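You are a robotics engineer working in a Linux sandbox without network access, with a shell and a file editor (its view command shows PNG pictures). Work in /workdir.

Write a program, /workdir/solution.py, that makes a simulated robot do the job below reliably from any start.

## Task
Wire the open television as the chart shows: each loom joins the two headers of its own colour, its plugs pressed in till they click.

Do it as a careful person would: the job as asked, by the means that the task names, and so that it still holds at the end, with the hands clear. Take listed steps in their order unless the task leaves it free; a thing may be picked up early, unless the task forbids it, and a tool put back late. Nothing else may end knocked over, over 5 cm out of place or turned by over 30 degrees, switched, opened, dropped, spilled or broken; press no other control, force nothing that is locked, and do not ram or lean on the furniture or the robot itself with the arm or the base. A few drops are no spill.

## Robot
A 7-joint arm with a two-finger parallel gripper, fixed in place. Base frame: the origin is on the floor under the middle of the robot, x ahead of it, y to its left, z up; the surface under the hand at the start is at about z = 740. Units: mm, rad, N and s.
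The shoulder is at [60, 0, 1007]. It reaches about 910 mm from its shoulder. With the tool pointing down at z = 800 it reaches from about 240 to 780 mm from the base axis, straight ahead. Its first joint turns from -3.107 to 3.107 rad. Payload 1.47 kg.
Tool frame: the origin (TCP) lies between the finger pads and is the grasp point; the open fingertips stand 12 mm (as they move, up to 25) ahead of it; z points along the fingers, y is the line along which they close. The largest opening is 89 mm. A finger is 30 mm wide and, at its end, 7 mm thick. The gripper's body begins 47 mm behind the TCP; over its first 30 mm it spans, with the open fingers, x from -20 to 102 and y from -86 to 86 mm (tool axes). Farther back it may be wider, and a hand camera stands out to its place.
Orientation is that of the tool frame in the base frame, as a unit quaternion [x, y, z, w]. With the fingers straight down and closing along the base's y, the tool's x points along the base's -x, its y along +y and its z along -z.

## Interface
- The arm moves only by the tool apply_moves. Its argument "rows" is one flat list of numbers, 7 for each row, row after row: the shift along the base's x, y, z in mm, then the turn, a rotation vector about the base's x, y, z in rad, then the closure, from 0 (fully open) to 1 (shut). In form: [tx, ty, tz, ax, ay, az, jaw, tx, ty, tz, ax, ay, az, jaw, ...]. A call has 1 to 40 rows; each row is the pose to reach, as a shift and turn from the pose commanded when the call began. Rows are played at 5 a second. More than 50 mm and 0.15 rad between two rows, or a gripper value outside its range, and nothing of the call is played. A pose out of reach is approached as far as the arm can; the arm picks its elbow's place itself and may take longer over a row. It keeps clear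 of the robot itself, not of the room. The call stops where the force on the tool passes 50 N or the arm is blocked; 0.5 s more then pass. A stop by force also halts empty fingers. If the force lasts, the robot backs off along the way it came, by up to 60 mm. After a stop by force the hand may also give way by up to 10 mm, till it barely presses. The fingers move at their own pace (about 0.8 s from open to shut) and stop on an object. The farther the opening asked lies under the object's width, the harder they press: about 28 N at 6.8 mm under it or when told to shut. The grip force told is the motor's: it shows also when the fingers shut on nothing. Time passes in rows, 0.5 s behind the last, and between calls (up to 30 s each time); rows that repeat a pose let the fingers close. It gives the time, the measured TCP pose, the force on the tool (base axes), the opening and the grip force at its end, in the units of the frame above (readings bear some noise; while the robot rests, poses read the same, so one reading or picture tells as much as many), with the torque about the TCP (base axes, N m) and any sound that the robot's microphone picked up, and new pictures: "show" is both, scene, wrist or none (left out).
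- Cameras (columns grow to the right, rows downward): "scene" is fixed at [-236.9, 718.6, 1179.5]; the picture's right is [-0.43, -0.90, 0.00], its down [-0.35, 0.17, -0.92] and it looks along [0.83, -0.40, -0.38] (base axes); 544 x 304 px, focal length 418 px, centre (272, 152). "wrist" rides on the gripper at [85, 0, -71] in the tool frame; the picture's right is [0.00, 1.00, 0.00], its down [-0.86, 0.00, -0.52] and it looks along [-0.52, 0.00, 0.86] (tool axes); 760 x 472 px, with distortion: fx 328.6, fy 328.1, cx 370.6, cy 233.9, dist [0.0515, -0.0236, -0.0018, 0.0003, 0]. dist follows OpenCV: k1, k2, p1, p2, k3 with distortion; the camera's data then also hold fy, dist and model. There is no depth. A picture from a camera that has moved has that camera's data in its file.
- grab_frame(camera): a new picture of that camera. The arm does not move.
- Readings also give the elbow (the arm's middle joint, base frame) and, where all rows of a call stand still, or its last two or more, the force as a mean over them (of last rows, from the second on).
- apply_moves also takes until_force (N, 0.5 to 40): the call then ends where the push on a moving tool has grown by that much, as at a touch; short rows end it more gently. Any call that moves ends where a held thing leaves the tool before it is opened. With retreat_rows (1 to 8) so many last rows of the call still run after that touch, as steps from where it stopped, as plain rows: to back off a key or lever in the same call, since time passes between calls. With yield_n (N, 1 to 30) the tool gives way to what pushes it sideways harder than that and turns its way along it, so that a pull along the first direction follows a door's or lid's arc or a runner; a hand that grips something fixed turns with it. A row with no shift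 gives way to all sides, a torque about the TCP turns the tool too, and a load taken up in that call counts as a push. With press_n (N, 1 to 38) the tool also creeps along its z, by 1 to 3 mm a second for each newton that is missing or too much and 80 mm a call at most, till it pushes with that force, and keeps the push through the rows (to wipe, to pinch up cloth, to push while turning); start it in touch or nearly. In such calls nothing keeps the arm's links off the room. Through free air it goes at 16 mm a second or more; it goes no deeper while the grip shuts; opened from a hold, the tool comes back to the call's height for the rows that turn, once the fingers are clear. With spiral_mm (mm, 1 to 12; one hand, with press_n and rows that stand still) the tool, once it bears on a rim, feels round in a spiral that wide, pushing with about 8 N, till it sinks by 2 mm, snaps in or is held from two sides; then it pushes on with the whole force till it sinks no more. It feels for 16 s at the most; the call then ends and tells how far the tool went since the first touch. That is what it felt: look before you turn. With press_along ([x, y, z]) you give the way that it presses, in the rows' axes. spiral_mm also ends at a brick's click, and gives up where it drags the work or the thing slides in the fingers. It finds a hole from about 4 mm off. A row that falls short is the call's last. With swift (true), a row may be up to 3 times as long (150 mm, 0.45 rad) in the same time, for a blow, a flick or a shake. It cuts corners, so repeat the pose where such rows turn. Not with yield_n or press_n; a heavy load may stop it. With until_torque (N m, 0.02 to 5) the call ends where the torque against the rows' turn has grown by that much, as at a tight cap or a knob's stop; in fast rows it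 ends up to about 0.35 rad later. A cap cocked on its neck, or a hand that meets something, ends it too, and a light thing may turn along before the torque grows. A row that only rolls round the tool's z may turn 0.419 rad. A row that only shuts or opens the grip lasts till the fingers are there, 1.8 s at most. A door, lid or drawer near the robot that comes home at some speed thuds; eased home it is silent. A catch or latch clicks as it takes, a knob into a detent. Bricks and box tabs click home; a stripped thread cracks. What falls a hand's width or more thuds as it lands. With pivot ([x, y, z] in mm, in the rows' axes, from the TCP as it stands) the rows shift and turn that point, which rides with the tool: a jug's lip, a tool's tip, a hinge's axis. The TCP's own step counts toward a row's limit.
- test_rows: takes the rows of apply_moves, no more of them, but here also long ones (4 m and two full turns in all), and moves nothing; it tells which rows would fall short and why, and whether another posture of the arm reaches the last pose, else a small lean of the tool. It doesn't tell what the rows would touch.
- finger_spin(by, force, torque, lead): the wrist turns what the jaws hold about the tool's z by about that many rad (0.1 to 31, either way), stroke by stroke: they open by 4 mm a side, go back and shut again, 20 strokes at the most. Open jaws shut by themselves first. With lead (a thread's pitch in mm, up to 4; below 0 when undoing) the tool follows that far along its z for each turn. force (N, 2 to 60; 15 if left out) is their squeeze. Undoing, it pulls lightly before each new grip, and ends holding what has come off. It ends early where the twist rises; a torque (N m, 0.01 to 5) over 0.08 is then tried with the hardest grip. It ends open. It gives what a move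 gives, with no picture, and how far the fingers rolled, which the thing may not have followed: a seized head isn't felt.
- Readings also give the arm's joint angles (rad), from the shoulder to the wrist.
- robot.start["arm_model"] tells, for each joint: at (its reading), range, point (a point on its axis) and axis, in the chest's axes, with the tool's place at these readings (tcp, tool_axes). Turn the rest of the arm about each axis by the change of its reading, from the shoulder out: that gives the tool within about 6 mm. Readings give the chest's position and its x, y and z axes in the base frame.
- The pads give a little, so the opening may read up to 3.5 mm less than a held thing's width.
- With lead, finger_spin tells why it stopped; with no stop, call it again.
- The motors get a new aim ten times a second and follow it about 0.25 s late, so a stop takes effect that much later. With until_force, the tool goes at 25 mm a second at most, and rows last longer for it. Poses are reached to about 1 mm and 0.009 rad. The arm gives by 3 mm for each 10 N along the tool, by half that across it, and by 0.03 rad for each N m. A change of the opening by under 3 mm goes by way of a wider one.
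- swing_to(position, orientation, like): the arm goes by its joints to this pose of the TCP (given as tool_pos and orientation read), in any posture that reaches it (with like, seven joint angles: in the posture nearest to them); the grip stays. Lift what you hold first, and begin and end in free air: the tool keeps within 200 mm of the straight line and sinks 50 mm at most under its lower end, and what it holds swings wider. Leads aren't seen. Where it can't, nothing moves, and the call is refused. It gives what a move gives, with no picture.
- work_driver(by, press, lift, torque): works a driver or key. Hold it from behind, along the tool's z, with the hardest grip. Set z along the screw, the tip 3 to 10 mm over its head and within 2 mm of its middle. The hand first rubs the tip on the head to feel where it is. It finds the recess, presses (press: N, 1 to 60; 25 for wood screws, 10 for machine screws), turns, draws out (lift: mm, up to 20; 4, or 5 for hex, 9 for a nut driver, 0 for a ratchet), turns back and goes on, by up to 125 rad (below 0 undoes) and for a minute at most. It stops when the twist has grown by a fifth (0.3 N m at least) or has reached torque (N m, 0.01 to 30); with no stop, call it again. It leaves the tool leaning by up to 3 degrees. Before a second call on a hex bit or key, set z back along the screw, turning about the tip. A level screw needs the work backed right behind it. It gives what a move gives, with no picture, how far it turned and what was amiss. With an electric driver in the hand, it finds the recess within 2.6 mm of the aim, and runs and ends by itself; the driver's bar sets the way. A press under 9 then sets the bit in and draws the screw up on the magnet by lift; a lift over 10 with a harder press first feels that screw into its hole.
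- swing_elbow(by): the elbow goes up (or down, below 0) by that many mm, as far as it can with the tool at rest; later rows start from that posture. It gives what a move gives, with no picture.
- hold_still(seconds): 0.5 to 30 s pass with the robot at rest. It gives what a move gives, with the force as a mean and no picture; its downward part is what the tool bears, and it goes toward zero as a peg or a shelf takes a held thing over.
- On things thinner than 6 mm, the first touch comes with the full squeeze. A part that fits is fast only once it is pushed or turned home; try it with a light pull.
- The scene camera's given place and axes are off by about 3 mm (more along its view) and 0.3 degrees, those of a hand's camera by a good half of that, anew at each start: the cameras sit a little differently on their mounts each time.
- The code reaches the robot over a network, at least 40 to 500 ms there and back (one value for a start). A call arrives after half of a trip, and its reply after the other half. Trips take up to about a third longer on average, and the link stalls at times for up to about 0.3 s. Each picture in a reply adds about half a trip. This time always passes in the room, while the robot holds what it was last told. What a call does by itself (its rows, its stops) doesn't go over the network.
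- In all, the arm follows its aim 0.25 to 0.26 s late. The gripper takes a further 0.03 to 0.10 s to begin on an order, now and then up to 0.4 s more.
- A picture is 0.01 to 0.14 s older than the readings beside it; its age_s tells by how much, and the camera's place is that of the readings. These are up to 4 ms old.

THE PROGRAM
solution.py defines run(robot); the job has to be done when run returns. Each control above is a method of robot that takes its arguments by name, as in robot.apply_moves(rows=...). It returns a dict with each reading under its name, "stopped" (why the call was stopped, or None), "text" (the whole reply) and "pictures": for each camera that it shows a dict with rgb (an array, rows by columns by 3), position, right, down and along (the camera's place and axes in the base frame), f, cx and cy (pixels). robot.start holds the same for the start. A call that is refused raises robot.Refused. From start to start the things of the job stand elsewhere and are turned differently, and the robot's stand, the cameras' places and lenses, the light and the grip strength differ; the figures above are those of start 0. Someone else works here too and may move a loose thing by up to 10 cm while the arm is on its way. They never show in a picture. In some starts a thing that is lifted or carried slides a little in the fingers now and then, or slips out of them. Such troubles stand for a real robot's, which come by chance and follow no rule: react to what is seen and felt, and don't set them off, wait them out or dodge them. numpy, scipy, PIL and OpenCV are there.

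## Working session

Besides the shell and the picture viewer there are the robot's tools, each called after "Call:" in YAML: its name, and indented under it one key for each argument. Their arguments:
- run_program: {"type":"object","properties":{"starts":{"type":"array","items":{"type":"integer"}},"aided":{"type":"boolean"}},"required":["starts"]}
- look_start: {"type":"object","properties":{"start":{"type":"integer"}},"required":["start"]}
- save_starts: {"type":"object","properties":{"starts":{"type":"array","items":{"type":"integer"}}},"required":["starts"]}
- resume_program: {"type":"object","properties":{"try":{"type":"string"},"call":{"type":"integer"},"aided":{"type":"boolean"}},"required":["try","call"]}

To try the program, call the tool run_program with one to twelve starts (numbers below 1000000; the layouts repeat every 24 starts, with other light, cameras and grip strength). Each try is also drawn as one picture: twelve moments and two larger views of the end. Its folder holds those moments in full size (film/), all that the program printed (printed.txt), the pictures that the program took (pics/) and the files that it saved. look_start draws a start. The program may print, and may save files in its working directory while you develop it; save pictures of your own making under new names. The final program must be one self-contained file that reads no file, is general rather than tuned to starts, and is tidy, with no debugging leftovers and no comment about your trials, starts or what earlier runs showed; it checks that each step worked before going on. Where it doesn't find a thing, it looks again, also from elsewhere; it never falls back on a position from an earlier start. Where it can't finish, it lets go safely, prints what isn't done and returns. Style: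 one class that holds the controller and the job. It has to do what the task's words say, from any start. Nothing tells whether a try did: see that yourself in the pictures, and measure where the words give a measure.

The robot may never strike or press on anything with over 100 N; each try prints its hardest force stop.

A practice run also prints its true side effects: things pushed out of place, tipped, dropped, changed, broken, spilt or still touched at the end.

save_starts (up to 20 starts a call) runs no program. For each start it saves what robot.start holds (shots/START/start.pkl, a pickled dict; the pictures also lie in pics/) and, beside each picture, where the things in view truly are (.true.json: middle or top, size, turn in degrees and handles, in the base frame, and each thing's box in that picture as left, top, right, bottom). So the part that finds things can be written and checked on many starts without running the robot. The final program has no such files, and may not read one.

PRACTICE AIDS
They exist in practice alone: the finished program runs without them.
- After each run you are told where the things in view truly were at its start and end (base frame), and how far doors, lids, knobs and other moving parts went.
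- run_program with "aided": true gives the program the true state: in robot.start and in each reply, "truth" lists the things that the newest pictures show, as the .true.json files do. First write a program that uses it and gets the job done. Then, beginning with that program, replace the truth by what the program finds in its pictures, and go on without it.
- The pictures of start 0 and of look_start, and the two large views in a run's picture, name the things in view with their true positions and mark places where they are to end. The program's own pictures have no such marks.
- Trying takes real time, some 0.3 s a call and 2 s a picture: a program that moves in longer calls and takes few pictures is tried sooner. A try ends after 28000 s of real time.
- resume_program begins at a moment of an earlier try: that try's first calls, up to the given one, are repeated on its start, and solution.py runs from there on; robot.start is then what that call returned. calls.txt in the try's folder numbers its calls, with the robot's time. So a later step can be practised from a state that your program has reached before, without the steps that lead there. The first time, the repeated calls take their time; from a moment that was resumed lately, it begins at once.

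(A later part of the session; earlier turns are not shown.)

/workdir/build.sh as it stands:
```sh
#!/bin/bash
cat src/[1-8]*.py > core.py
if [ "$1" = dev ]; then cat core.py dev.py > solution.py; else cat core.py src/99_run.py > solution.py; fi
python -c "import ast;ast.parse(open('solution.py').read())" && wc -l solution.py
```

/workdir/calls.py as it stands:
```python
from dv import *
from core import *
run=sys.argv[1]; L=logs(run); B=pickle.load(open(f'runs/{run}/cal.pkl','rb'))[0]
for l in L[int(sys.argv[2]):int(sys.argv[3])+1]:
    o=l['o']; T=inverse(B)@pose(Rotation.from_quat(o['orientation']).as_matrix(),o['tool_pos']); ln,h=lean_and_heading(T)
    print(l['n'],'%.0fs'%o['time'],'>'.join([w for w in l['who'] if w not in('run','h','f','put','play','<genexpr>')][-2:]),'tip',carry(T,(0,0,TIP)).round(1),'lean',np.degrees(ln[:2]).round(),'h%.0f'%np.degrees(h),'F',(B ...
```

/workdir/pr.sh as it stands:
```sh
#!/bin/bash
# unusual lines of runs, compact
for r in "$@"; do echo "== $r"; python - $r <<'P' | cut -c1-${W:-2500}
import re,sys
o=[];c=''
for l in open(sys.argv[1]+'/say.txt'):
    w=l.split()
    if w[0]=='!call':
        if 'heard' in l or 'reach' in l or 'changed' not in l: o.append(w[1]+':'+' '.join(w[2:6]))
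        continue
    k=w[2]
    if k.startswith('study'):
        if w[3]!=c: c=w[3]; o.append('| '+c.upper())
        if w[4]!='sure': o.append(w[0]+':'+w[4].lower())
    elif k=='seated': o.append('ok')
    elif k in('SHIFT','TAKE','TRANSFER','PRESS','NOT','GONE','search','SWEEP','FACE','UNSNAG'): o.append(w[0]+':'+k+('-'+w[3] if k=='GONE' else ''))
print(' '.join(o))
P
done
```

Call:
run_program:
  starts: [341,365,336,360,343,367,338,347]

```text
start 341: the program ran to its end; ended at 1308 s after 395 calls; force stops 0; side effects: none; picture: runs/030_start341/film.png
truly, at the start (base frame, mm): white loom middle [428.0, 253.0, 760.0]; white loom plug middle [410.0, 304.0, 757.0], turned 131.0 degrees; white loom plug middle [459.0, 276.0, 757.0], turned -140.0 degrees; red loom middle [430.0, -224.0, 753.0]; red loom plug middle [351.0, -278.0, 757.0], turned -90.0 degrees; red loom plug middle [473.0, -170.0, 757.0], turned 34.0 degrees; blue loom middle [430.0, 372.0, 754.0]; blue loom plug middle [400.0, 321.0, 757.0], turned 55.0 degrees; blue loom plug middle [428.0, 427.0, 757.0], turned -113.0 degrees; green loom middle [289.0, -186.0, 755.0]; green loom plug middle [321.0, -238.0, 757.0], turned -7.0 degrees; green loom plug middle [276.0, -251.0, 757.0], turned 18.0 degrees; yellow loom middle [556.0, 311.0, 756.0]; yellow loom plug middle [451.0, 318.0, 757.0], turned -91.0 degrees; yellow loom plug middle [636.0, 288.0, 750.0], turned -38.0 degrees; orange loom middle [561.0, -453.0, 752.0]
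truly, at the end (base frame, mm): white loom middle [401.0, 70.0, 782.0]; white loom plug middle [403.0, 8.0, 777.0], turned -86.0 degrees; white loom plug middle [389.0, 99.0, 777.0], turned 93.0 degrees; red loom middle [501.0, 153.0, 774.0]; red loom plug middle [445.0, 102.0, 777.0], turned -90.0 degrees; red loom plug middle [500.0, 192.0, 777.0], turned 92.0 degrees; blue loom middle [473.0, 34.0, 778.0]; blue loom plug middle [505.0, 63.0, 777.0], turned -90.0 degrees; blue loom plug middle [453.0, -3.0, 777.0], turned 91.0 degrees; green loom middle [393.0, 61.0, 784.0]; green loom plug middle [318.0, 123.0, 777.0], turned -87.0 degrees; green loom plug middle [364.0, -23.0, 777.0], turned -86.0 degrees; yellow loom middle [370.0, -81.0, 786.0]; yellow loom plug middle [322.0, -33.0, 777.0], turned 91.0 degrees; orange loom middle [422.0, -13.0, 792.0]; orange loom plug middle [321.0, 45.0, 777.0], turned -91.0 degrees
SEATED 12 at 1307.8
real 2187 s, in calls 1969 s, cpu 187 MB 333

start 365: the program ran to its end; ended at 1557 s after 455 calls; force stops 0; side effects: none; picture: runs/030_start365/film.png
truly, at the start (base frame, mm): white loom middle [428.0, 253.0, 760.0]; white loom plug middle [410.0, 304.0, 757.0], turned 131.0 degrees; white loom plug middle [459.0, 276.0, 757.0], turned -140.0 degrees; red loom middle [430.0, -224.0, 753.0]; red loom plug middle [351.0, -278.0, 757.0], turned -90.0 degrees; red loom plug middle [473.0, -170.0, 757.0], turned 34.0 degrees; blue loom middle [430.0, 372.0, 754.0]; blue loom plug middle [400.0, 321.0, 757.0], turned 55.0 degrees; blue loom plug middle [428.0, 427.0, 757.0], turned -113.0 degrees; green loom middle [289.0, -186.0, 755.0]; green loom plug middle [321.0, -238.0, 757.0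], turned -7.0 degrees; yellow loom middle [556.0, 311.0, 756.0]; yellow loom plug middle [451.0, 318.0, 757.0], turned -91.0 degrees; yellow loom plug middle [636.0, 288.0, 750.0], turned -38.0 degrees; orange loom middle [561.0, -453.0, 752.0]; orange loom plug middle [524.0, -418.0, 750.0], turned -104.0 degrees
truly, at the end (base frame, mm): white loom middle [402.0, 70.0, 783.0]; white loom plug middle [403.0, 8.0, 777.0], turned -86.0 degrees; white loom plug middle [389.0, 99.0, 777.0], turned 93.0 degrees; red loom middle [503.0, 138.0, 773.0]; red loom plug middle [445.0, 102.0, 777.0], turned -93.0 degrees; red loom plug middle [500.0, 192.0, 777.0], turned 92.0 degrees; blue loom middle [473.0, 34.0, 778.0]; blue loom plug middle [505.0, 64.0, 777.0], turned -90.0 degrees; blue loom plug middle [453.0, -3.0, 777.0], turned 91.0 degrees; green loom middle [289.0, 43.0, 773.0]; green loom plug middle [319.0, 123.0, 777.0], turned 93.0 degrees; green loom plug middle [364.0, -23.0, 777.0], turned 89.0 degrees; yellow loom middle [375.0, -83.0, 779.0]; yellow loom plug middle [322.0, -33.0, 777.0], turned -90.0 degrees; yellow loom plug middle [406.0, -87.0, 777.0], turned 93.0 degrees; orange loom middle [388.0, -4.0, 793.0]
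SEATED 12 at 1557.0
real 2474 s, in calls 2220 s, cpu 227 MB 352

start 336: the program ran to its end; ended at 1026 s after 320 calls; force stops 0; side effects: none; picture: runs/030_start336/film.png
truly, at the start (base frame, mm): white loom middle [447.0, 655.0, 753.0]; white loom plug middle [368.0, 650.0, 757.0], turned -44.0 degrees; white loom plug middle [482.0, 684.0, 750.0], turned -143.0 degrees; red loom middle [689.0, 68.0, 752.0]; red loom plug middle [727.0, 80.0, 759.0], turned -177.0 degrees; red loom plug middle [633.0, 35.0, 751.0], turned 44.0 degrees; blue loom middle [338.0, 536.0, 756.0]; blue loom plug middle [375.0, 476.0, 757.0], turned 101.0 degrees; blue loom plug middle [370.0, 584.0, 757.0], turned 51.0 degrees; green loom middle [606.0, 55.0, 752.0]; green loom plug middle [524.0, 99.0, 750.0], turned 152.0 degrees; green loom plug middle [681.0, 8.0, 757.0], turned -39.0 degrees; yellow loom middle [301.0, 514.0, 758.0]; yellow loom plug middle [317.0, 507.0, 757.0], turned 174.0 degrees; yellow loom plug middle [350.0, 577.0, 757.0], turned 142.0 degrees; orange loom middle [746.0, 27.0, 756.0]
truly, at the end (base frame, mm): white loom middle [598.0, 281.0, 773.0]; white loom plug middle [565.0, 314.0, 777.0], turned -44.0 degrees; white loom plug middle [637.0, 256.0, 777.0], turned 136.0 degrees; red loom middle [606.0, 394.0, 773.0]; red loom plug middle [604.0, 354.0, 777.0], turned 136.0 degrees; red loom plug middle [583.0, 457.0, 777.0], turned -46.0 degrees; blue loom middle [639.0, 304.0, 773.0]; blue loom plug middle [681.0, 283.0, 777.0], turned 136.0 degrees; blue loom plug middle [674.0, 366.0, 777.0], turned 133.0 degrees; green loom middle [577.0, 290.0, 785.0]; green loom plug middle [629.0, 207.0, 777.0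], turned -44.0 degrees; green loom plug middle [497.0, 283.0, 777.0], turned -48.0 degrees; yellow loom middle [621.0, 175.0, 781.0]; yellow loom plug middle [606.0, 171.0, 777.0], turned 135.0 degrees; yellow loom plug middle [704.0, 189.0, 777.0], turned 133.0 degrees; orange loom middle [639.0, 252.0, 788.0]
SEATED 12 at 1026.2
real 1964 s, in calls 1798 s, cpu 158 MB 389

start 360: the program ran to its end; ended at 1594 s after 534 calls; force stops 0; side effects: none; picture: runs/030_start360/film.png
truly, at the start (base frame, mm): white loom middle [447.0, 655.0, 753.0]; white loom plug middle [368.0, 650.0, 757.0], turned -44.0 degrees; white loom plug middle [482.0, 684.0, 750.0], turned -143.0 degrees; red loom middle [689.0, 68.0, 752.0]; red loom plug middle [727.0, 80.0, 759.0], turned -177.0 degrees; red loom plug middle [633.0, 35.0, 751.0], turned 44.0 degrees; blue loom middle [338.0, 536.0, 756.0]; blue loom plug middle [375.0, 476.0, 757.0], turned 101.0 degrees; blue loom plug middle [370.0, 584.0, 757.0], turned 51.0 degrees; green loom middle [606.0, 55.0, 752.0]; green loom plug middle [524.0, 99.0, 750.0], turned 152.0 degrees; green loom plug middle [681.0, 8.0, 757.0], turned -39.0 degrees; yellow loom middle [301.0, 514.0, 758.0]; orange loom middle [746.0, 27.0, 756.0]; orange loom plug middle [745.0, -75.0, 752.0], turned -177.0 degrees; orange loom plug middle [766.0, 148.0, 757.0], turned 82.0 degrees
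truly, at the end (base frame, mm): white loom middle [600.0, 281.0, 775.0]; white loom plug middle [565.0, 314.0, 777.0], turned -45.0 degrees; white loom plug middle [637.0, 256.0, 777.0], turned 137.0 degrees; red loom middle [609.0, 397.0, 782.0]; red loom plug middle [604.0, 354.0, 777.0], turned -46.0 degrees; red loom plug middle [583.0, 457.0, 777.0], turned 139.0 degrees; blue loom middle [639.0, 305.0, 772.0]; blue loom plug middle [681.0, 283.0, 777.0], turned 137.0 degrees; blue loom plug middle [674.0, 367.0, 777.0], turned 133.0 degrees; green loom middle [576.0, 290.0, 785.0]; green loom plug middle [629.0, 207.0, 777.0], turned -45.0 degrees; green loom plug middle [497.0, 284.0, 777.0], turned -45.0 degrees; yellow loom middle [620.0, 175.0, 778.0]; yellow loom plug middle [606.0, 171.0, 777.0], turned 135.0 degrees; yellow loom plug middle [704.0, 189.0, 777.0], turned 131.0 degrees; orange loom middle [640.0, 255.0, 788.0]
SEATED 12 at 1594.1
real 2499 s, in calls 2240 s, cpu 236 MB 384

start 343: the program ran to its end; ended at 1083 s after 313 calls; force stops 0; side effects: none; picture: runs/030_start343/film.png
truly, at the start (base frame, mm): white loom middle [272.0, 205.0, 755.0]; white loom plug middle [220.0, 270.0, 750.0], turned 125.0 degrees; white loom plug middle [329.0, 137.0, 750.0], turned -35.0 degrees; red loom middle [739.0, 17.0, 753.0]; red loom plug middle [738.0, -38.0, 757.0], turned 140.0 degrees; red loom plug middle [740.0, 73.0, 757.0], turned -43.0 degrees; blue loom middle [432.0, 581.0, 754.0]; blue loom plug middle [497.0, 556.0, 750.0], turned -106.0 degrees; blue loom plug middle [372.0, 618.0, 757.0], turned 90.0 degrees; green loom middle [763.0, -9.0, 754.0]; green loom plug middle [756.0, -82.0,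 757.0], turned 39.0 degrees; green loom plug middle [795.0, -57.0, 757.0], turned 18.0 degrees; yellow loom middle [224.0, 455.0, 754.0]; yellow loom plug middle [158.0, 392.0, 750.0], turned -3.0 degrees; yellow loom plug middle [286.0, 450.0, 757.0], turned -19.0 degrees; orange loom middle [808.0, -123.0, 752.0]
truly, at the end (base frame, mm): white loom middle [556.0, 244.0, 785.0]; white loom plug middle [591.0, 180.0, 777.0], turned -47.0 degrees; white loom plug middle [521.0, 240.0, 777.0], turned -47.0 degrees; red loom middle [556.0, 331.0, 772.0]; red loom plug middle [561.0, 279.0, 777.0], turned 137.0 degrees; red loom plug middle [542.0, 383.0, 777.0], turned -42.0 degrees; blue loom middle [620.0, 251.0, 772.0]; blue loom plug middle [631.0, 290.0, 777.0], turned -46.0 degrees; blue loom plug middle [636.0, 206.0, 777.0], turned -46.0 degrees; green loom middle [479.0, 137.0, 769.0]; green loom plug middle [583.0, 131.0, 777.0], turned 131.0 degrees; green loom plug middle [452.0, 211.0, 777.0], turned 138.0 degrees; yellow loom middle [581.0, 70.0, 776.0]; yellow loom plug middle [657.0, 111.0, 777.0], turned 135.0 degrees; yellow loom plug middle [558.0, 96.0, 777.0], turned 129.0 degrees; orange loom middle [566.0, 150.0, 777.0]
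SEATED 12 at 1083.1
real 1956 s, in calls 1781 s, cpu 142 MB 369

start 367: the program ran to its end; ended at 1056 s after 307 calls; force stops 0; side effects: none; picture: runs/030_start367/film.png
truly, at the start (base frame, mm): white loom middle [272.0, 205.0, 755.0]; white loom plug middle [220.0, 270.0, 750.0], turned 125.0 degrees; white loom plug middle [329.0, 137.0, 750.0], turned -35.0 degrees; red loom middle [739.0, 17.0, 753.0]; red loom plug middle [740.0, 73.0, 757.0], turned -43.0 degrees; blue loom middle [432.0, 581.0, 754.0]; blue loom plug middle [497.0, 556.0, 750.0], turned -106.0 degrees; blue loom plug middle [372.0, 618.0, 757.0], turned 90.0 degrees; green loom middle [763.0, -9.0, 754.0]; yellow loom middle [224.0, 455.0, 754.0]; yellow loom plug middle [158.0, 392.0, 750.0], turned -3.0 degrees; yellow loom plug middle [286.0, 450.0, 757.0], turned -19.0 degrees; orange loom middle [808.0, -123.0, 752.0]; orange loom plug middle [758.0, -244.0, 750.0], turned 27.0 degrees; orange loom plug middle [863.0, -1.0, 757.0], turned -167.0 degrees; open television middle [572.0, 218.0, 763.0], turned -46.0 degrees
truly, at the end (base frame, mm): white loom middle [552.0, 201.0, 792.0]; white loom plug middle [521.0, 240.0, 777.0], turned 132.0 degrees; white loom plug middle [591.0, 180.0, 777.0], turned -47.0 degrees; red loom middle [556.0, 331.0, 772.0]; red loom plug middle [561.0, 279.0, 777.0], turned 136.0 degrees; red loom plug middle [543.0, 382.0, 777.0], turned -43.0 degrees; blue loom middle [619.0, 251.0, 774.0]; blue loom plug middle [631.0, 290.0, 777.0], turned -45.0 degrees; blue loom plug middle [636.0, 206.0, 777.0], turned -46.0 degrees; green loom middle [480.0, 138.0, 769.0]; green loom plug middle [583.0, 131.0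, 777.0], turned 132.0 degrees; green loom plug middle [452.0, 211.0, 777.0], turned 137.0 degrees; yellow loom middle [581.0, 70.0, 776.0]; yellow loom plug middle [657.0, 111.0, 777.0], turned 135.0 degrees; yellow loom plug middle [558.0, 96.0, 777.0], turned 129.0 degrees; orange loom middle [566.0, 151.0, 777.0]
SEATED 12 at 1056.0
real 2003 s, in calls 1821 s, cpu 159 MB 368

start 338: the program ran to its end; ended at 1973 s after 578 calls; force stops 0; side effects: none; picture: runs/030_start338/film.png
truly, at the start (base frame, mm): white loom middle [320.0, 468.0, 760.0]; white loom plug middle [318.0, 390.0, 757.0], turned 92.0 degrees; white loom plug middle [322.0, 546.0, 757.0], turned -87.0 degrees; red loom middle [667.0, 65.0, 765.0]; red loom plug middle [667.0, 33.0, 757.0], turned 66.0 degrees; blue loom middle [284.0, 522.0, 756.0]; blue loom plug middle [267.0, 441.0, 757.0], turned 52.0 degrees; blue loom plug middle [273.0, 596.0, 757.0], turned -101.0 degrees; green loom middle [802.0, 36.0, 753.0]; green loom plug middle [845.0, -4.0, 757.0], turned 135.0 degrees; yellow loom middle [251.0, 527.0, 754.0]; yellow loom plug middle [221.0, 472.0, 757.0], turned -64.0 degrees; yellow loom plug middle [306.0, 549.0, 757.0], turned 139.0 degrees; orange loom middle [798.0, -16.0, 753.0]; orange loom plug middle [742.0, -91.0, 757.0], turned -125.0 degrees; orange loom plug middle [793.0, 70.0, 757.0], turned 64.0 degrees
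truly, at the end (base frame, mm): white loom middle [503.0, 252.0, 774.0]; red loom middle [507.0, 388.0, 784.0]; blue loom middle [576.0, 293.0, 776.0]; blue loom plug middle [574.0, 248.0, 777.0], turned 133.0 degrees; blue loom plug middle [567.0, 332.0, 777.0], turned -47.0 degrees; green loom middle [479.0, 210.0, 788.0]; green loom plug middle [390.0, 249.0, 777.0], turned -48.0 degrees; green loom plug middle [522.0, 172.0, 777.0], turned 135.0 degrees; yellow loom middle [549.0, 119.0, 779.0]; yellow loom plug middle [597.0, 154.0, 777.0], turned 131.0 degrees; yellow loom plug middle [498.0, 137.0, 777.0], turned -50.0 degrees; orange loom middle [532.0, 192.0, 786.0]; orange loom plug middle [445.0, 194.0, 777.0], turned -46.0 degrees; orange loom plug middle [630.0, 195.0, 777.0], turned 132.0 degrees; open television middle [510.0, 259.0, 763.0], turned -45.0 degrees; job board middle [510.0, 258.0, 747.0], turned -45.0 degrees
SEATED 12 at 1972.9
real 3138 s, in calls 2689 s, cpu 426 MB 405

start 347: the program ran to its end; ended at 1146 s after 325 calls; force stops 0; side effects: none; picture: runs/030_start347/film.png
truly, at the start (base frame, mm): white loom middle [158.0, 578.0, 754.0]; white loom plug middle [146.0, 576.0, 757.0], turned 98.0 degrees; white loom plug middle [170.0, 635.0, 757.0], turned -122.0 degrees; red loom middle [536.0, 181.0, 754.0]; red loom plug middle [516.0, 122.0, 757.0], turned -114.0 degrees; red loom plug middle [557.0, 241.0, 757.0], turned 74.0 degrees; blue loom middle [110.0, 641.0, 756.0]; blue loom plug middle [127.0, 581.0, 757.0], turned -13.0 degrees; blue loom plug middle [151.0, 640.0, 757.0], turned 66.0 degrees; green loom middle [548.0, -52.0, 745.0]; green loom plug middle [603.0, -27.0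, 751.0], turned -118.0 degrees; green loom plug middle [494.0, 1.0, 750.0], turned 130.0 degrees; yellow loom middle [40.0, 510.0, 754.0]; orange loom middle [635.0, 217.0, 754.0]; orange loom plug middle [695.0, 307.0, 750.0], turned 86.0 degrees; orange loom plug middle [616.0, 181.0, 757.0], turned 118.0 degrees
truly, at the end (base frame, mm): white loom middle [317.0, 407.0, 782.0]; white loom plug middle [298.0, 429.0, 777.0], turned -45.0 degrees; white loom plug middle [370.0, 371.0, 777.0], turned 133.0 degrees; red loom middle [323.0, 520.0, 776.0]; blue loom middle [429.0, 442.0, 774.0]; blue loom plug middle [407.0, 481.0, 777.0], turned 137.0 degrees; blue loom plug middle [415.0, 398.0, 777.0], turned -46.0 degrees; green loom middle [290.0, 381.0, 783.0]; green loom plug middle [364.0, 321.0, 777.0], turned -42.0 degrees; yellow loom middle [367.0, 256.0, 777.0]; yellow loom plug middle [438.0, 303.0, 777.0], turned 133.0 degrees; yellow loom plug middle [339.0, 286.0, 777.0], turned 138.0 degrees; orange loom middle [357.0, 320.0, 781.0]; orange loom plug middle [471.0, 344.0, 777.0], turned 135.0 degrees; orange loom plug middle [285.0, 343.0, 777.0], turned 135.0 degrees; open television middle [351.0, 408.0, 763.0], turned -45.0 degrees
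SEATED 12 at 1146.3
real 1938 s, in calls 1754 s, cpu 168 MB 350
```

```bash
cd /workdir && grep -h "PROUD\|COCKED\|GONE\|heard" runs/030_*/say.txt | head -80; N=6 ./py chk.py runs/030_*
```

```text
 518 1841s COCKED green (70 -52 37 y180 t0)
 387 1279s PROUD [('white', 0)]
  !call 331 heard pop
 374 1208s GONE red (-52 34 37 y180 t0)
 399 1428s COCKED orange (130 40 37 y0 t0)
runs/030_start336 True tv moved 1.1 others dz med 0.2 sd 0.2 n6 orange [([-0.2, -0.7, 0.3], 0.41), ([0.1, -0.8, 0.2], 0.41)]
runs/030_start338 True tv moved 1.1 others dz med 0.6 sd 0.4 n9 orange [([-0.6, -0.5, 0.2], 0.55), ([-0.0, 0.4, 0.8], 0.5)]
runs/030_start341 True tv moved 0.7 others dz med -0.1 sd 0.2 n8 orange [([-0.3, 0.6, 0.2], 0.58), ([-0.1, 0.5, -0.3], 0.41)]
runs/030_start343 True tv moved 0.0 others dz med -0.1 sd 0.4 n9 orange [([1.1, 0.2, 0.1], 0.57), ([0.7, -0.2, -0.3], 0.48)]
runs/030_start347 True tv moved 1.1 others dz med -0.1 sd 0.2 n6 orange [([0.6, 0.4, -0.1], 0.45), ([0.1, -0.5, -0.4], 0.37)]
runs/030_start360 True tv moved 1.1 others dz med 0.3 sd 0.4 n7 orange [([-0.8, 0.4, 0.7], 0.5), ([0.2, 0.1, 0.3], 0.51)]
runs/030_start365 True tv moved 1.0 others dz med 0.3 sd 0.5 n9 orange [([-1.2, -0.3, 2.6], 0.37), ([0.2, -0.7, 1.0], 0.39)]
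runs/030_start367 True tv moved 0.0 others dz med 0.2 sd 0.5 n8 orange [([1.2, 0.2, 0.0], 0.49), ([0.7, 0.2, -0.0], 0.45)]
```

```bash
cd /workdir && ./build.sh && wc -l solution.py && ./py lint.py; md5sum solution.py; cp solution.py sol_v8_final.py; tail -20 solution.py
```

```text
1724 solution.py
1724 solution.py
unused __init__
undefined {'refusal'}
85dd724bca910aa11c5604e0ad760fdf  solution.py
        except self.robot.Refused as refusal:
            print("A move was refused:", refusal)
            self.let_go(self.reply["opening"])
            return False

    def run(self):
        """Do the whole job, end with the hand clear of the set, and print what is not done."""
        if self.locate_set():
            for _ in range(ROUNDS):
                if self.complete() or not self.in_time():
                    break
            self.move(*self.within_reach(shifted(self.tool, 40 * UP)[None]))
        else:
            print("The television was not found.")
        for colour in self.unfinished():
            print(f"Not done: {2 - len(self.seated[colour])} of the {colour} loom's plugs not seated.")


def run(robot):
    TelevisionWirer(robot).run()
```

```bash
cd /workdir && grep -l "PROUD\|COCKED\|GONE\|heard" runs/030_*/say.txt; grep -H "PROUD\|COCKED\|GONE\|heard" runs/030_*/say.txt; N=10 ./py chk.py runs/030_start365; cat chk.py; ./pr.sh runs/030_start365 | tail -40
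```

```text
runs/030_start338/say.txt
runs/030_start341/say.txt
runs/030_start360/say.txt
runs/030_start365/say.txt
runs/030_start338/say.txt: 518 1841s COCKED green (70 -52 37 y180 t0)
runs/030_start341/say.txt: 387 1279s PROUD [('white', 0)]
runs/030_start360/say.txt:  !call 331 heard pop
runs/030_start360/say.txt: 374 1208s GONE red (-52 34 37 y180 t0)
runs/030_start365/say.txt: 399 1428s COCKED orange (130 40 37 y0 t0)
runs/030_start365 True tv moved 1.0 others dz med 0.3 sd 0.3 n7 orange [([-1.4, -0.4, 2.3], 0.41), ([-0.2, -0.8, 0.9], 0.41)]
"""measure all 12 plugs in the last three pictures of final-build runs; crops of the orange plugs -> v/a.png"""
from dv import *
import json, core
from core import *
def pic(f):
    d=json.load(open(f[:-3]+'json')); d['rgb']=cv2.imread(f)[:,:,::-1]; return d
def start_of(r):
    return {'pictures':{c:pic(f'{r}/pics/000_{c}.png') for c in ('scene','wrist') if os.path.exists(f'{r}/pics/000_{c}.png')}}
S0=logs('023_start240')[0]['o']
rows=[]
for r in sys.argv[1:]:
    fs=sorted(glob.glob(r+'/pics/*_wrist.png'),key=lambda f:int(os.path.basename(f).split('_')[0]))
    W=core.TelevisionWirer(Fake(S0)); M0=W.mount.copy()
    def view(f):
        p=pic(f); T=make_view(p,pose()).camera@inverse(M0)
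        W.reply=dict(S0,pictures={'wrist':p},tool_pos=T[:3,3],orientation=Rotation.from_matrix(T[:3,:3]).as_quat(),opening=88.6)
        return W.view()
    first=[f for f in fs if not f.endswith('/000_wrist.png')][:4]
    W.bench=W.bench@find_set([view(f) for f in first],(400,100),450,6,np.radians(np.arange(0,360,5)))[1]
    vs=[view(f) for f in first]; ok=W.fit_set(vs)
    W.furnish(pose(),pose(place=(0,19,0)))
    places=level_patch(*PATTERN_PATCH); W.pattern=board_pattern(vs,pose())[0]*(height_at(cv2.dilate(W.ground,np.ones((15,15))),places)==BOARD_Z)
    vs=[view(f) for f in fs[-int(os.environ.get("N",3)):]]; b=W.bench.copy(); W.follow_set(vs)
    out=[]; crops=[]
    for c in WIDTH:
        for h in (0,1):
            seeds=np.array([shifted(seat_pose(c,h,w),dz*UP) for w in (0,1) for dz in (0,2,4,6)]); sv=showing(vs,seeds[0,:3,3])
            if not sv: print("  unseen",c,h); continue
            P,s=climb(seeds,lambda p:plug_score(sv,c,p,0.4,W.ground*0),W.random,(0.8,0.6,0.5,0.4,0.3,0.2,0.15),80)
            d=P[0,:3,3]-seeds[0,:3,3]; out.append((c,d,s[0]))
            if c=='orange':
                for v in (sv*6)[:int(os.environ.get("N",3))]:
                    u=project(v,seeds[0,:3,3]); k=328/np.linalg.norm(v.camera[:3,3]-seeds[0,:3,3])*22
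                    crops.append(cv2.resize(cv2.getRectSubPix(bgr(v.rgb),(int(2*k),)*2,tuple(map(float,u))),(150,150),interpolation=cv2.INTER_CUBIC))
    z=[d[2] for c,d,s in out if c!='orange' and s>0.5]
    print(r,ok,'tv moved %.1f'%apart(b,W.bench),'others dz med %.1f sd %.1f n%d'%(np.median(z),np.std(z),len(z)),'orange',[(d.round(1).tolist(),round(float(s),2)) for c,d,s in out if c=='orange'],flush=True)
    cv2.putText(crops[0],r.split('start')[1],(2,14),0,.5,(255,255,255),1); rows+=crops
save(rows,6)
== runs/030_start365
14:search | WHITE ok | BLUE | WHITE ok | BLUE ok ok | RED 110:PRESS 132:SWEEP ok 141:FACE ok | ORANGE ok 185:SHIFT 195:UNSNAG 200:FACE 207:TRANSFER 217:SHIFT 233:SHIFT 255:TAKE 269:TRANSFER 286:TRANSFER 297:FACE ok | YELLOW ok ok | GREEN ok ok
```

View /workdir/v/a.png

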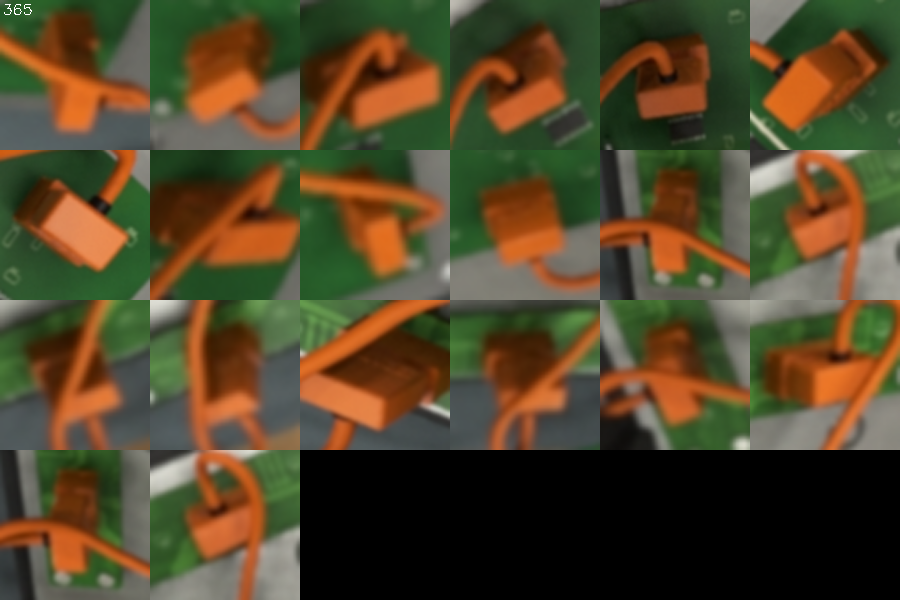

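```bash
cd /workdir && tail -32 runs/030_start365/say.txt; ls runs/030_start365/pics | tail -22; ./py calls.py 030_start365 392 440; ls runs/030_start365
```

```text
 338 1231s study yellow sure 1.84 (95 76 30 y49 t34)
 338 1231s plan (95 76 30 y49 t34) -> (135 -12 37 y180 t0) cost 8.9 risk 4.6 pitch -7 shift -6 depth 1.0 open 9 lean 23 q7 2.1>-0.2 
 349 1263s in [ 0.  -0.1 -0.7] 
 351 1270s seated
 354 1277s study yellow sure 1.83 
 358 1290s study green sure 1.92 (294 -146 17 y106 t1) (283 -101 17 y80 t2)
 358 1290s plan (283 -101 17 y80 t2) -> (-78 -92 37 y180 t0) cost 5.5 risk 1.0 pitch -7 shift 0 depth 3.0 open 7 lean 7 q7 0.8>0.3 land (-35 -56 30 y-155 t0) 3.2 pull 0.35
 371 1346s in [-0.7  0.4 -0.6] 
 373 1352s seated
 376 1360s study green sure 1.64 (1 -104 52 y180 t52)
 376 1360s plan (1 -104 52 y180 t52) -> (70 -52 37 y180 t0) cost 8.0 risk 5.0 pitch -30 shift -3 depth 1.0 open 25 lean 40 q7 -1.0>-0.1 
 387 1389s in [-0.  -0.   1.2] 
 389 1396s seated
 393 1406s study green sure 1.77 
 396 1418s signs orange (130 40 37 y0 t0) [0.16 0.24]
 399 1428s signs orange (130 40 37 y0 t0) [0.08 0.27]
 399 1428s COCKED orange (130 40 37 y0 t0)
  !call 401 ['stopped in row 14: the force on the tool changed by as much ']
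 403 1439s press_on (130 40 37 y0 t0) 21.0 -0.9 lean 1
 407 1448s press_on (-78 -92 37 y180 t0) 15 -1.2 lean 12
 411 1456s press_on (-52 -22 37 y180 t0) 15 -0.1 lean 1
 415 1464s press_on (-52 34 37 y0 t0) 15 -0.8 lean 1
 419 1473s press_on (-140 92 37 y180 t0) 15 -0.6 lean 1
 423 1482s press_on (-12 92 37 y0 t0) 15 -0.8 lean 1
  !call 425 ['stopped in row 14: the force on the tool changed by as much ']
 427 1490s press_on (52 38 37 y180 t0) 15 -0.7 lean 0
 431 1499s press_on (130 40 37 y0 t0) 15 -0.8 lean 1
 435 1508s press_on (135 -12 37 y180 t0) 15 -0.6 lean 0
 439 1516s press_on (40 -12 37 y0 t0) 15 -0.7 lean 0
 443 1524s press_on (70 -52 37 y180 t0) 15 -0.6 lean 0
 447 1533s press_on (78 -94 37 y0 t0) 15 -1.3 lean 12
 451 1542s press_on (0 -92 37 y180 t0) 15 -1.4 lean 12
445_wrist.json
445_wrist.png
447_wrist.json
447_wrist.png
448_wrist.json
448_wrist.png
449_wrist.json
449_wrist.png
450_wrist.json
450_wrist.png
451_wrist.json
451_wrist.png
452_wrist.json
452_wrist.png
454_wrist.json
454_wrist.png
508_wrist.json
508_wrist.png
509_wrist.json
509_wrist.png
510_wrist.json
510_wrist.png
392 1404s travel>raise_elbow tip [  29.4 -133.2  136.3] lean [-11. -16.] h-139 F [0.2 0.2 1. ] op 88.4 q7 -2.0   
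393 1406s look>travel tip [-26.3 -51.6 111. ] lean [  2. -11.] h-175 F [-1.6  0.9  0.7] op 88.4 q7 -1.3   
394 1411s look>travel tip [ -4.5 -69.3 186.3] lean [-1.  5.] h-111 F [0.5 0.6 0.3] op 88.4 q7 -2.7   
395 1416s look>travel tip [-42.5  73.5 171.9] lean [-0. -7.] h68 F [-0.  -0.3  0.9] op 88.4 q7 0.7   
396 1418s look>travel tip [ 72.4  68.7 166.1] lean [-5.  8.] h52 F [ 0.3  0.1 -0.9] op 88.4 q7 0.4   
397 1423s look>travel tip [103.1  12.7  86.7] lean [-7. -3.] h79 F [ 0.4 -0.4  0.2] op 88.4 q7 0.1   
398 1425s look>travel tip [154.9 -51.6  81.8] lean [ 5. -4.] h53 F [ 0.4  0.6 -0.3] op 88.4 q7 0.3   
399 1428s look>travel tip [114.6 -53.6  78.8] lean [-0. -4.] h122 F [-0.4  0.   0.6] op 88.4 q7 -0.7   
400 1432s press_on>travel tip [129.8  42.1 112.5] lean [-0. -0.] h120 F [-0.3  0.  -0.5] op 0.0 q7 -0.7   
401 1435s press_on>move tip [130.3  40.9  49.5] lean [-0. -0.] h120 F [ 0.3 -0.6  0.5] op 0.0 q7 -0.8  stopped in row 14: the force o 
402 1437s press_on>press_down tip [133.   42.3  46.1] lean [ 1. -0.] h120 F [ 3.5 -2.2 22.5] op 0.0 q7 -0.8   
403 1439s press_on>move tip [126.7  34.6 107.4] lean [-1.  0.] h120 F [-0.1  0.6  0.2] op 0.0 q7 -0.8   
404 1440s press_on>travel tip [-73.  -86.2 111. ] lean [-10.   6.] h150 F [ 0.4  0.4 -0.1] op 0.0 q7 -0.9   
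405 1444s press_on>move tip [-80.1 -94.8  49.5] lean [-10.   6.] h150 F [ 0.7 -0.4  0.4] op 0.0 q7 -0.9   
406 1446s press_on>press_down tip [-79.7 -94.3  46.9] lean [-10.   6.] h150 F [ 1.2 -1.7 17.5] op 0.0 q7 -0.9   
407 1448s press_on>move tip [-73.4 -88.8 113.3] lean [-10.   6.] h150 F [ 0.4 -0.8 -0.9] op 0.0 q7 -0.9   
408 1449s press_on>travel tip [-52.4 -20.5 111.5] lean [-0. -0.] h150 F [ 0.3  0.2 -0.4] op 0.0 q7 -0.8   
409 1452s press_on>move tip [-50.6 -20.6  49. ] lean [-0. -0.] h150 F [-0.8  0.   1. ] op 0.0 q7 -0.8   
410 1455s press_on>press_down tip [-51.7 -17.3  46.9] lean [1. 0.] h150 F [-2.8  2.3 30.3] op 0.0 q7 -0.8   
411 1456s press_on>move tip [-49.4 -27.9 111.1] lean [-1.  0.] h150 F [-0.1  0.4 -1.5] op 0.0 q7 -0.8   
412 1457s press_on>travel tip [-51.5  35.6 112. ] lean [ 0. -0.] h150 F [ 1.  -0.1 -0.7] op 0.0 q7 -0.8   
413 1461s press_on>move tip [-51.7  34.8  48.2] lean [ 0. -0.] h150 F [0.5 0.3 0.2] op 0.0 q7 -0.8   
414 1463s press_on>press_down tip [-51.7  35.3  46.2] lean [ 1. -0.] h150 F [ 0.2 -0.2 16.1] op 0.0 q7 -0.8   
415 1464s press_on>move tip [-50.7  30.2 111.3] lean [-1.  0.] h150 F [-0.4  0.3  0.1] op 0.0 q7 -0.8   
416 1466s press_on>travel tip [-139.7   94.6  111.2] lean [-0.  0.] h150 F [ 0.3  1.2 -0.3] op 0.0 q7 -0.6   
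417 1469s press_on>move tip [-139.5   92.3   48.3] lean [-0.  0.] h150 F [-0.3  0.4 -0.1] op 0.0 q7 -0.6   
418 1472s press_on>press_down tip [-139.7   93.    46.4] lean [1. 0.] h150 F [ 0.2 -2.1 16. ] op 0.0 q7 -0.6   
419 1473s press_on>move tip [-137.1   87.9  109.6] lean [-0. -0.] h150 F [ 0.5 -0.4 -1.7] op 0.0 q7 -0.6   
420 1475s press_on>travel tip [-12.2  94.  111.8] lean [-0.  0.] h150 F [-0.1 -0.6 -1. ] op 0.0 q7 -0.9   
421 1478s press_on>move tip [-11.5  92.8  48.2] lean [-0.  0.] h150 F [-1.1  0.4  0.9] op 0.0 q7 -0.9   
422 1480s press_on>press_down tip [-11.6  93.4  46.2] lean [ 0. -0.] h150 F [ 0.6 -3.5 16. ] op 0.0 q7 -0.9   
423 1482s press_on>move tip [-10.5  88.5 110.7] lean [-1.  0.] h150 F [-0.  -0.8  0.5] op 0.0 q7 -0.9   
424 1483s press_on>travel tip [ 51.6  38.9 112.9] lean [ 0. -0.] h150 F [ 1.1  0.1 -0.4] op 0.0 q7 -1.1   
425 1487s press_on>move tip [52. 39. 47.] lean [-0. -0.] h150 F [-0.8  0.2 -0.4] op 0.0 q7 -1.1  stopped in row 14: the force o 
426 1489s press_on>press_down tip [52.2 38.7 46.3] lean [ 0. -0.] h150 F [-0.3 -3.8 16.5] op 0.0 q7 -1.1   
427 1490s press_on>move tip [ 51.3  36.5 111.4] lean [-0.  0.] h150 F [-0.5  0.4  1.1] op 0.0 q7 -1.1   
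428 1492s press_on>travel tip [132.1  41.1 112.4] lean [0. 0.] h150 F [ 0.5  0.4 -0.2] op 0.0 q7 -1.3   
429 1496s press_on>move tip [129.3  40.6  47.7] lean [ 0. -0.] h150 F [-0.2 -0.3  0. ] op 0.0 q7 -1.3   
430 1498s press_on>press_down tip [129.6  41.6  46.2] lean [ 1. -0.] h150 F [-0.1 -2.5 16.6] op 0.0 q7 -1.3   
431 1499s press_on>move tip [129.6  37.8 111.4] lean [-1. -0.] h150 F [-0.9 -0.1  0.5] op 0.0 q7 -1.3   
432 1500s press_on>travel tip [136.8 -10.1 110.8] lean [ 0. -0.] h150 F [ 0.1 -0.1  0.2] op 0.0 q7 -1.3   
433 1504s press_on>move tip [135.  -12.1  49.4] lean [0. 0.] h150 F [-0.1  0.8 -0.9] op 0.0 q7 -1.3   
434 1506s press_on>press_down tip [134.5 -13.5  46.4] lean [0. 0.] h150 F [-0.7 -5.3 17. ] op 0.0 q7 -1.3   
435 1508s press_on>move tip [133.9 -13.6 111.8] lean [-0. -0.] h150 F [-0.2 -0.4 -0.7] op 0.0 q7 -1.3   
436 1509s press_on>travel tip [ 41.  -11.3 111.8] lean [ 0. -0.] h150 F [0.  0.6 0.1] op 0.0 q7 -1.1   
437 1513s press_on>move tip [40.8 -9.9 47.9] lean [ 0. -0.] h150 F [ 0.6 -0.   0.2] op 0.0 q7 -1.1   
438 1515s press_on>press_down tip [40.9 -9.5 46.3] lean [ 0. -0.] h150 F [-2.2 -3.  16.1] op 0.0 q7 -1.1   
439 1516s press_on>move tip [ 40.3 -15.3 112.1] lean [-0.  0.] h150 F [0.1 0.6 0.6] op 0.0 q7 -1.1   
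440 1517s press_on>travel tip [ 71.  -49.6 112.7] lean [-0. -0.] h150 F [ 0.6 -0.5 -0.9] op 0.0 q7 -1.1   
cal.pkl
calls.txt
film
film.png
log.pkl
pics
printed.txt
say.txt
solution.py
state.pkl
```

```bash
cd /workdir && cat src/80_job.py
```

```text
    # ------------------------------------------------------------------------------------ the job

    def unfinished(self):
        return [colour for colour in WIDTH if len(self.seated[colour]) < 2]

    def next_loom(self, colours):
        """A loom that is half in goes first if none lies on it; else one that lies free and won't be in the way."""
        def cost(colour):
            return (20 * self.burden(colour) + min(self.plan_seating(colour).cost, 15) + LENGTH[colour] / 50
                    + 15 * len(self.seated[colour]) - 10 * inside(self.looms[colour].lead, PLATE).mean())

        begun = [colour for colour in colours if self.seated[colour] and self.burden(colour) < 0.5]
        return begun[0] if begun else min(colours, key=cost)

    def advance(self, colour):
        """Seat one of a loom's plugs or, where that is too risky, lay the loom out better."""
        for plug, header, way in itertools.product(self.looms[colour].plugs, (0, 1), (0, 1)):
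            seat = seat_pose(colour, header, way)
            if apart(plug, seat) < 2.5 and askew(plug, seat) < 0.3:
                self.seated[colour][header] = seat
                self.press_on(seat)
                return
        plan = min(self.plan_seating(colour), self.plan_seating(colour, by_faces=True), key=lambda one: one.cost)
        worth = 5.5 + self.daring[colour]
        if plan.risk > worth:
            shifting = self.plan_shifting(colour)
            plan = shifting if plan.risk > max(worth + shifting.risk / 2, 3) else plan
        if np.isfinite(plan.risk):
            self.handle(plan)
            if plan.header in self.seated[colour]:
                self.daring[colour] = 0
            else:
                self.daring[colour] += 3 if plan.header is None else -2
                self.look(grid(*SET_CORNERS), 240, 2)

    def in_time(self):
        return self.reply["time"] - self.robot.start["time"] < TIME_LIMIT

    def wire(self):
        """Work on the looms till each is home, is lost from sight or has had its tries."""
        tries = Counter()
        while self.in_time():
            waiting = [colour for colour in self.unfinished() if colour in self.looms and tries[colour] < TRIES]
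            if not waiting:
                break
            colour = self.next_loom(waiting)
            tries[colour] += 1
            self.study(colour)
            if colour not in self.looms:
                tries[colour] += 2
            elif self.burden(colour) < 0.5 or self.next_loom(waiting) == colour:
                disturbed = self.touching(colour)
                self.advance(colour)
                for other in disturbed + [colour] * (colour not in self.unfinished()):
                    self.study(other)
            if set(waiting) - set(self.looms):
                self.search()
            if "pop" in self.heard:
                self.heard = ""
                if self.inspect():
                    self.press_all()

    def complete(self):
        """Wire what is left, press all plugs once more and check them; True if all are home."""
        try:
            self.search()
            self.wire()
            self.inspect()
            return self.inspect(proud=self.press_all()) and not self.unfinished()
        except self.robot.Refused as refusal:
            print("A move was refused:", refusal)
            self.let_go(self.reply["opening"])
            return False

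    def run(self):
        """Do the whole job, end with the hand clear of the set, and print what is not done."""
        if self.locate_set():
            for _ in range(ROUNDS):
                if self.complete() or not self.in_time():
                    break
            self.move(*self.within_reach(shifted(self.tool, 40 * UP)[None]))
        else:
            print("The television was not found.")
        for colour in self.unfinished():
            print(f"Not done: {2 - len(self.seated[colour])} of the {colour} loom's plugs not seated.")
```

```bash
cd /workdir && N=3 ./py chk.py runs/030_start365 runs/030_start338
```

```text
runs/030_start365 True tv moved 1.0 others dz med 0.6 sd 2.1 n8 orange [([-0.2, 0.7, -0.3], 0.4), ([0.4, -0.8, 0.3], 0.34)]
runs/030_start338 True tv moved 1.1 others dz med 0.8 sd 1.0 n8 orange [([-0.6, -0.1, -0.5], 0.77), ([0.6, 0.6, 1.7], 0.55)]
```

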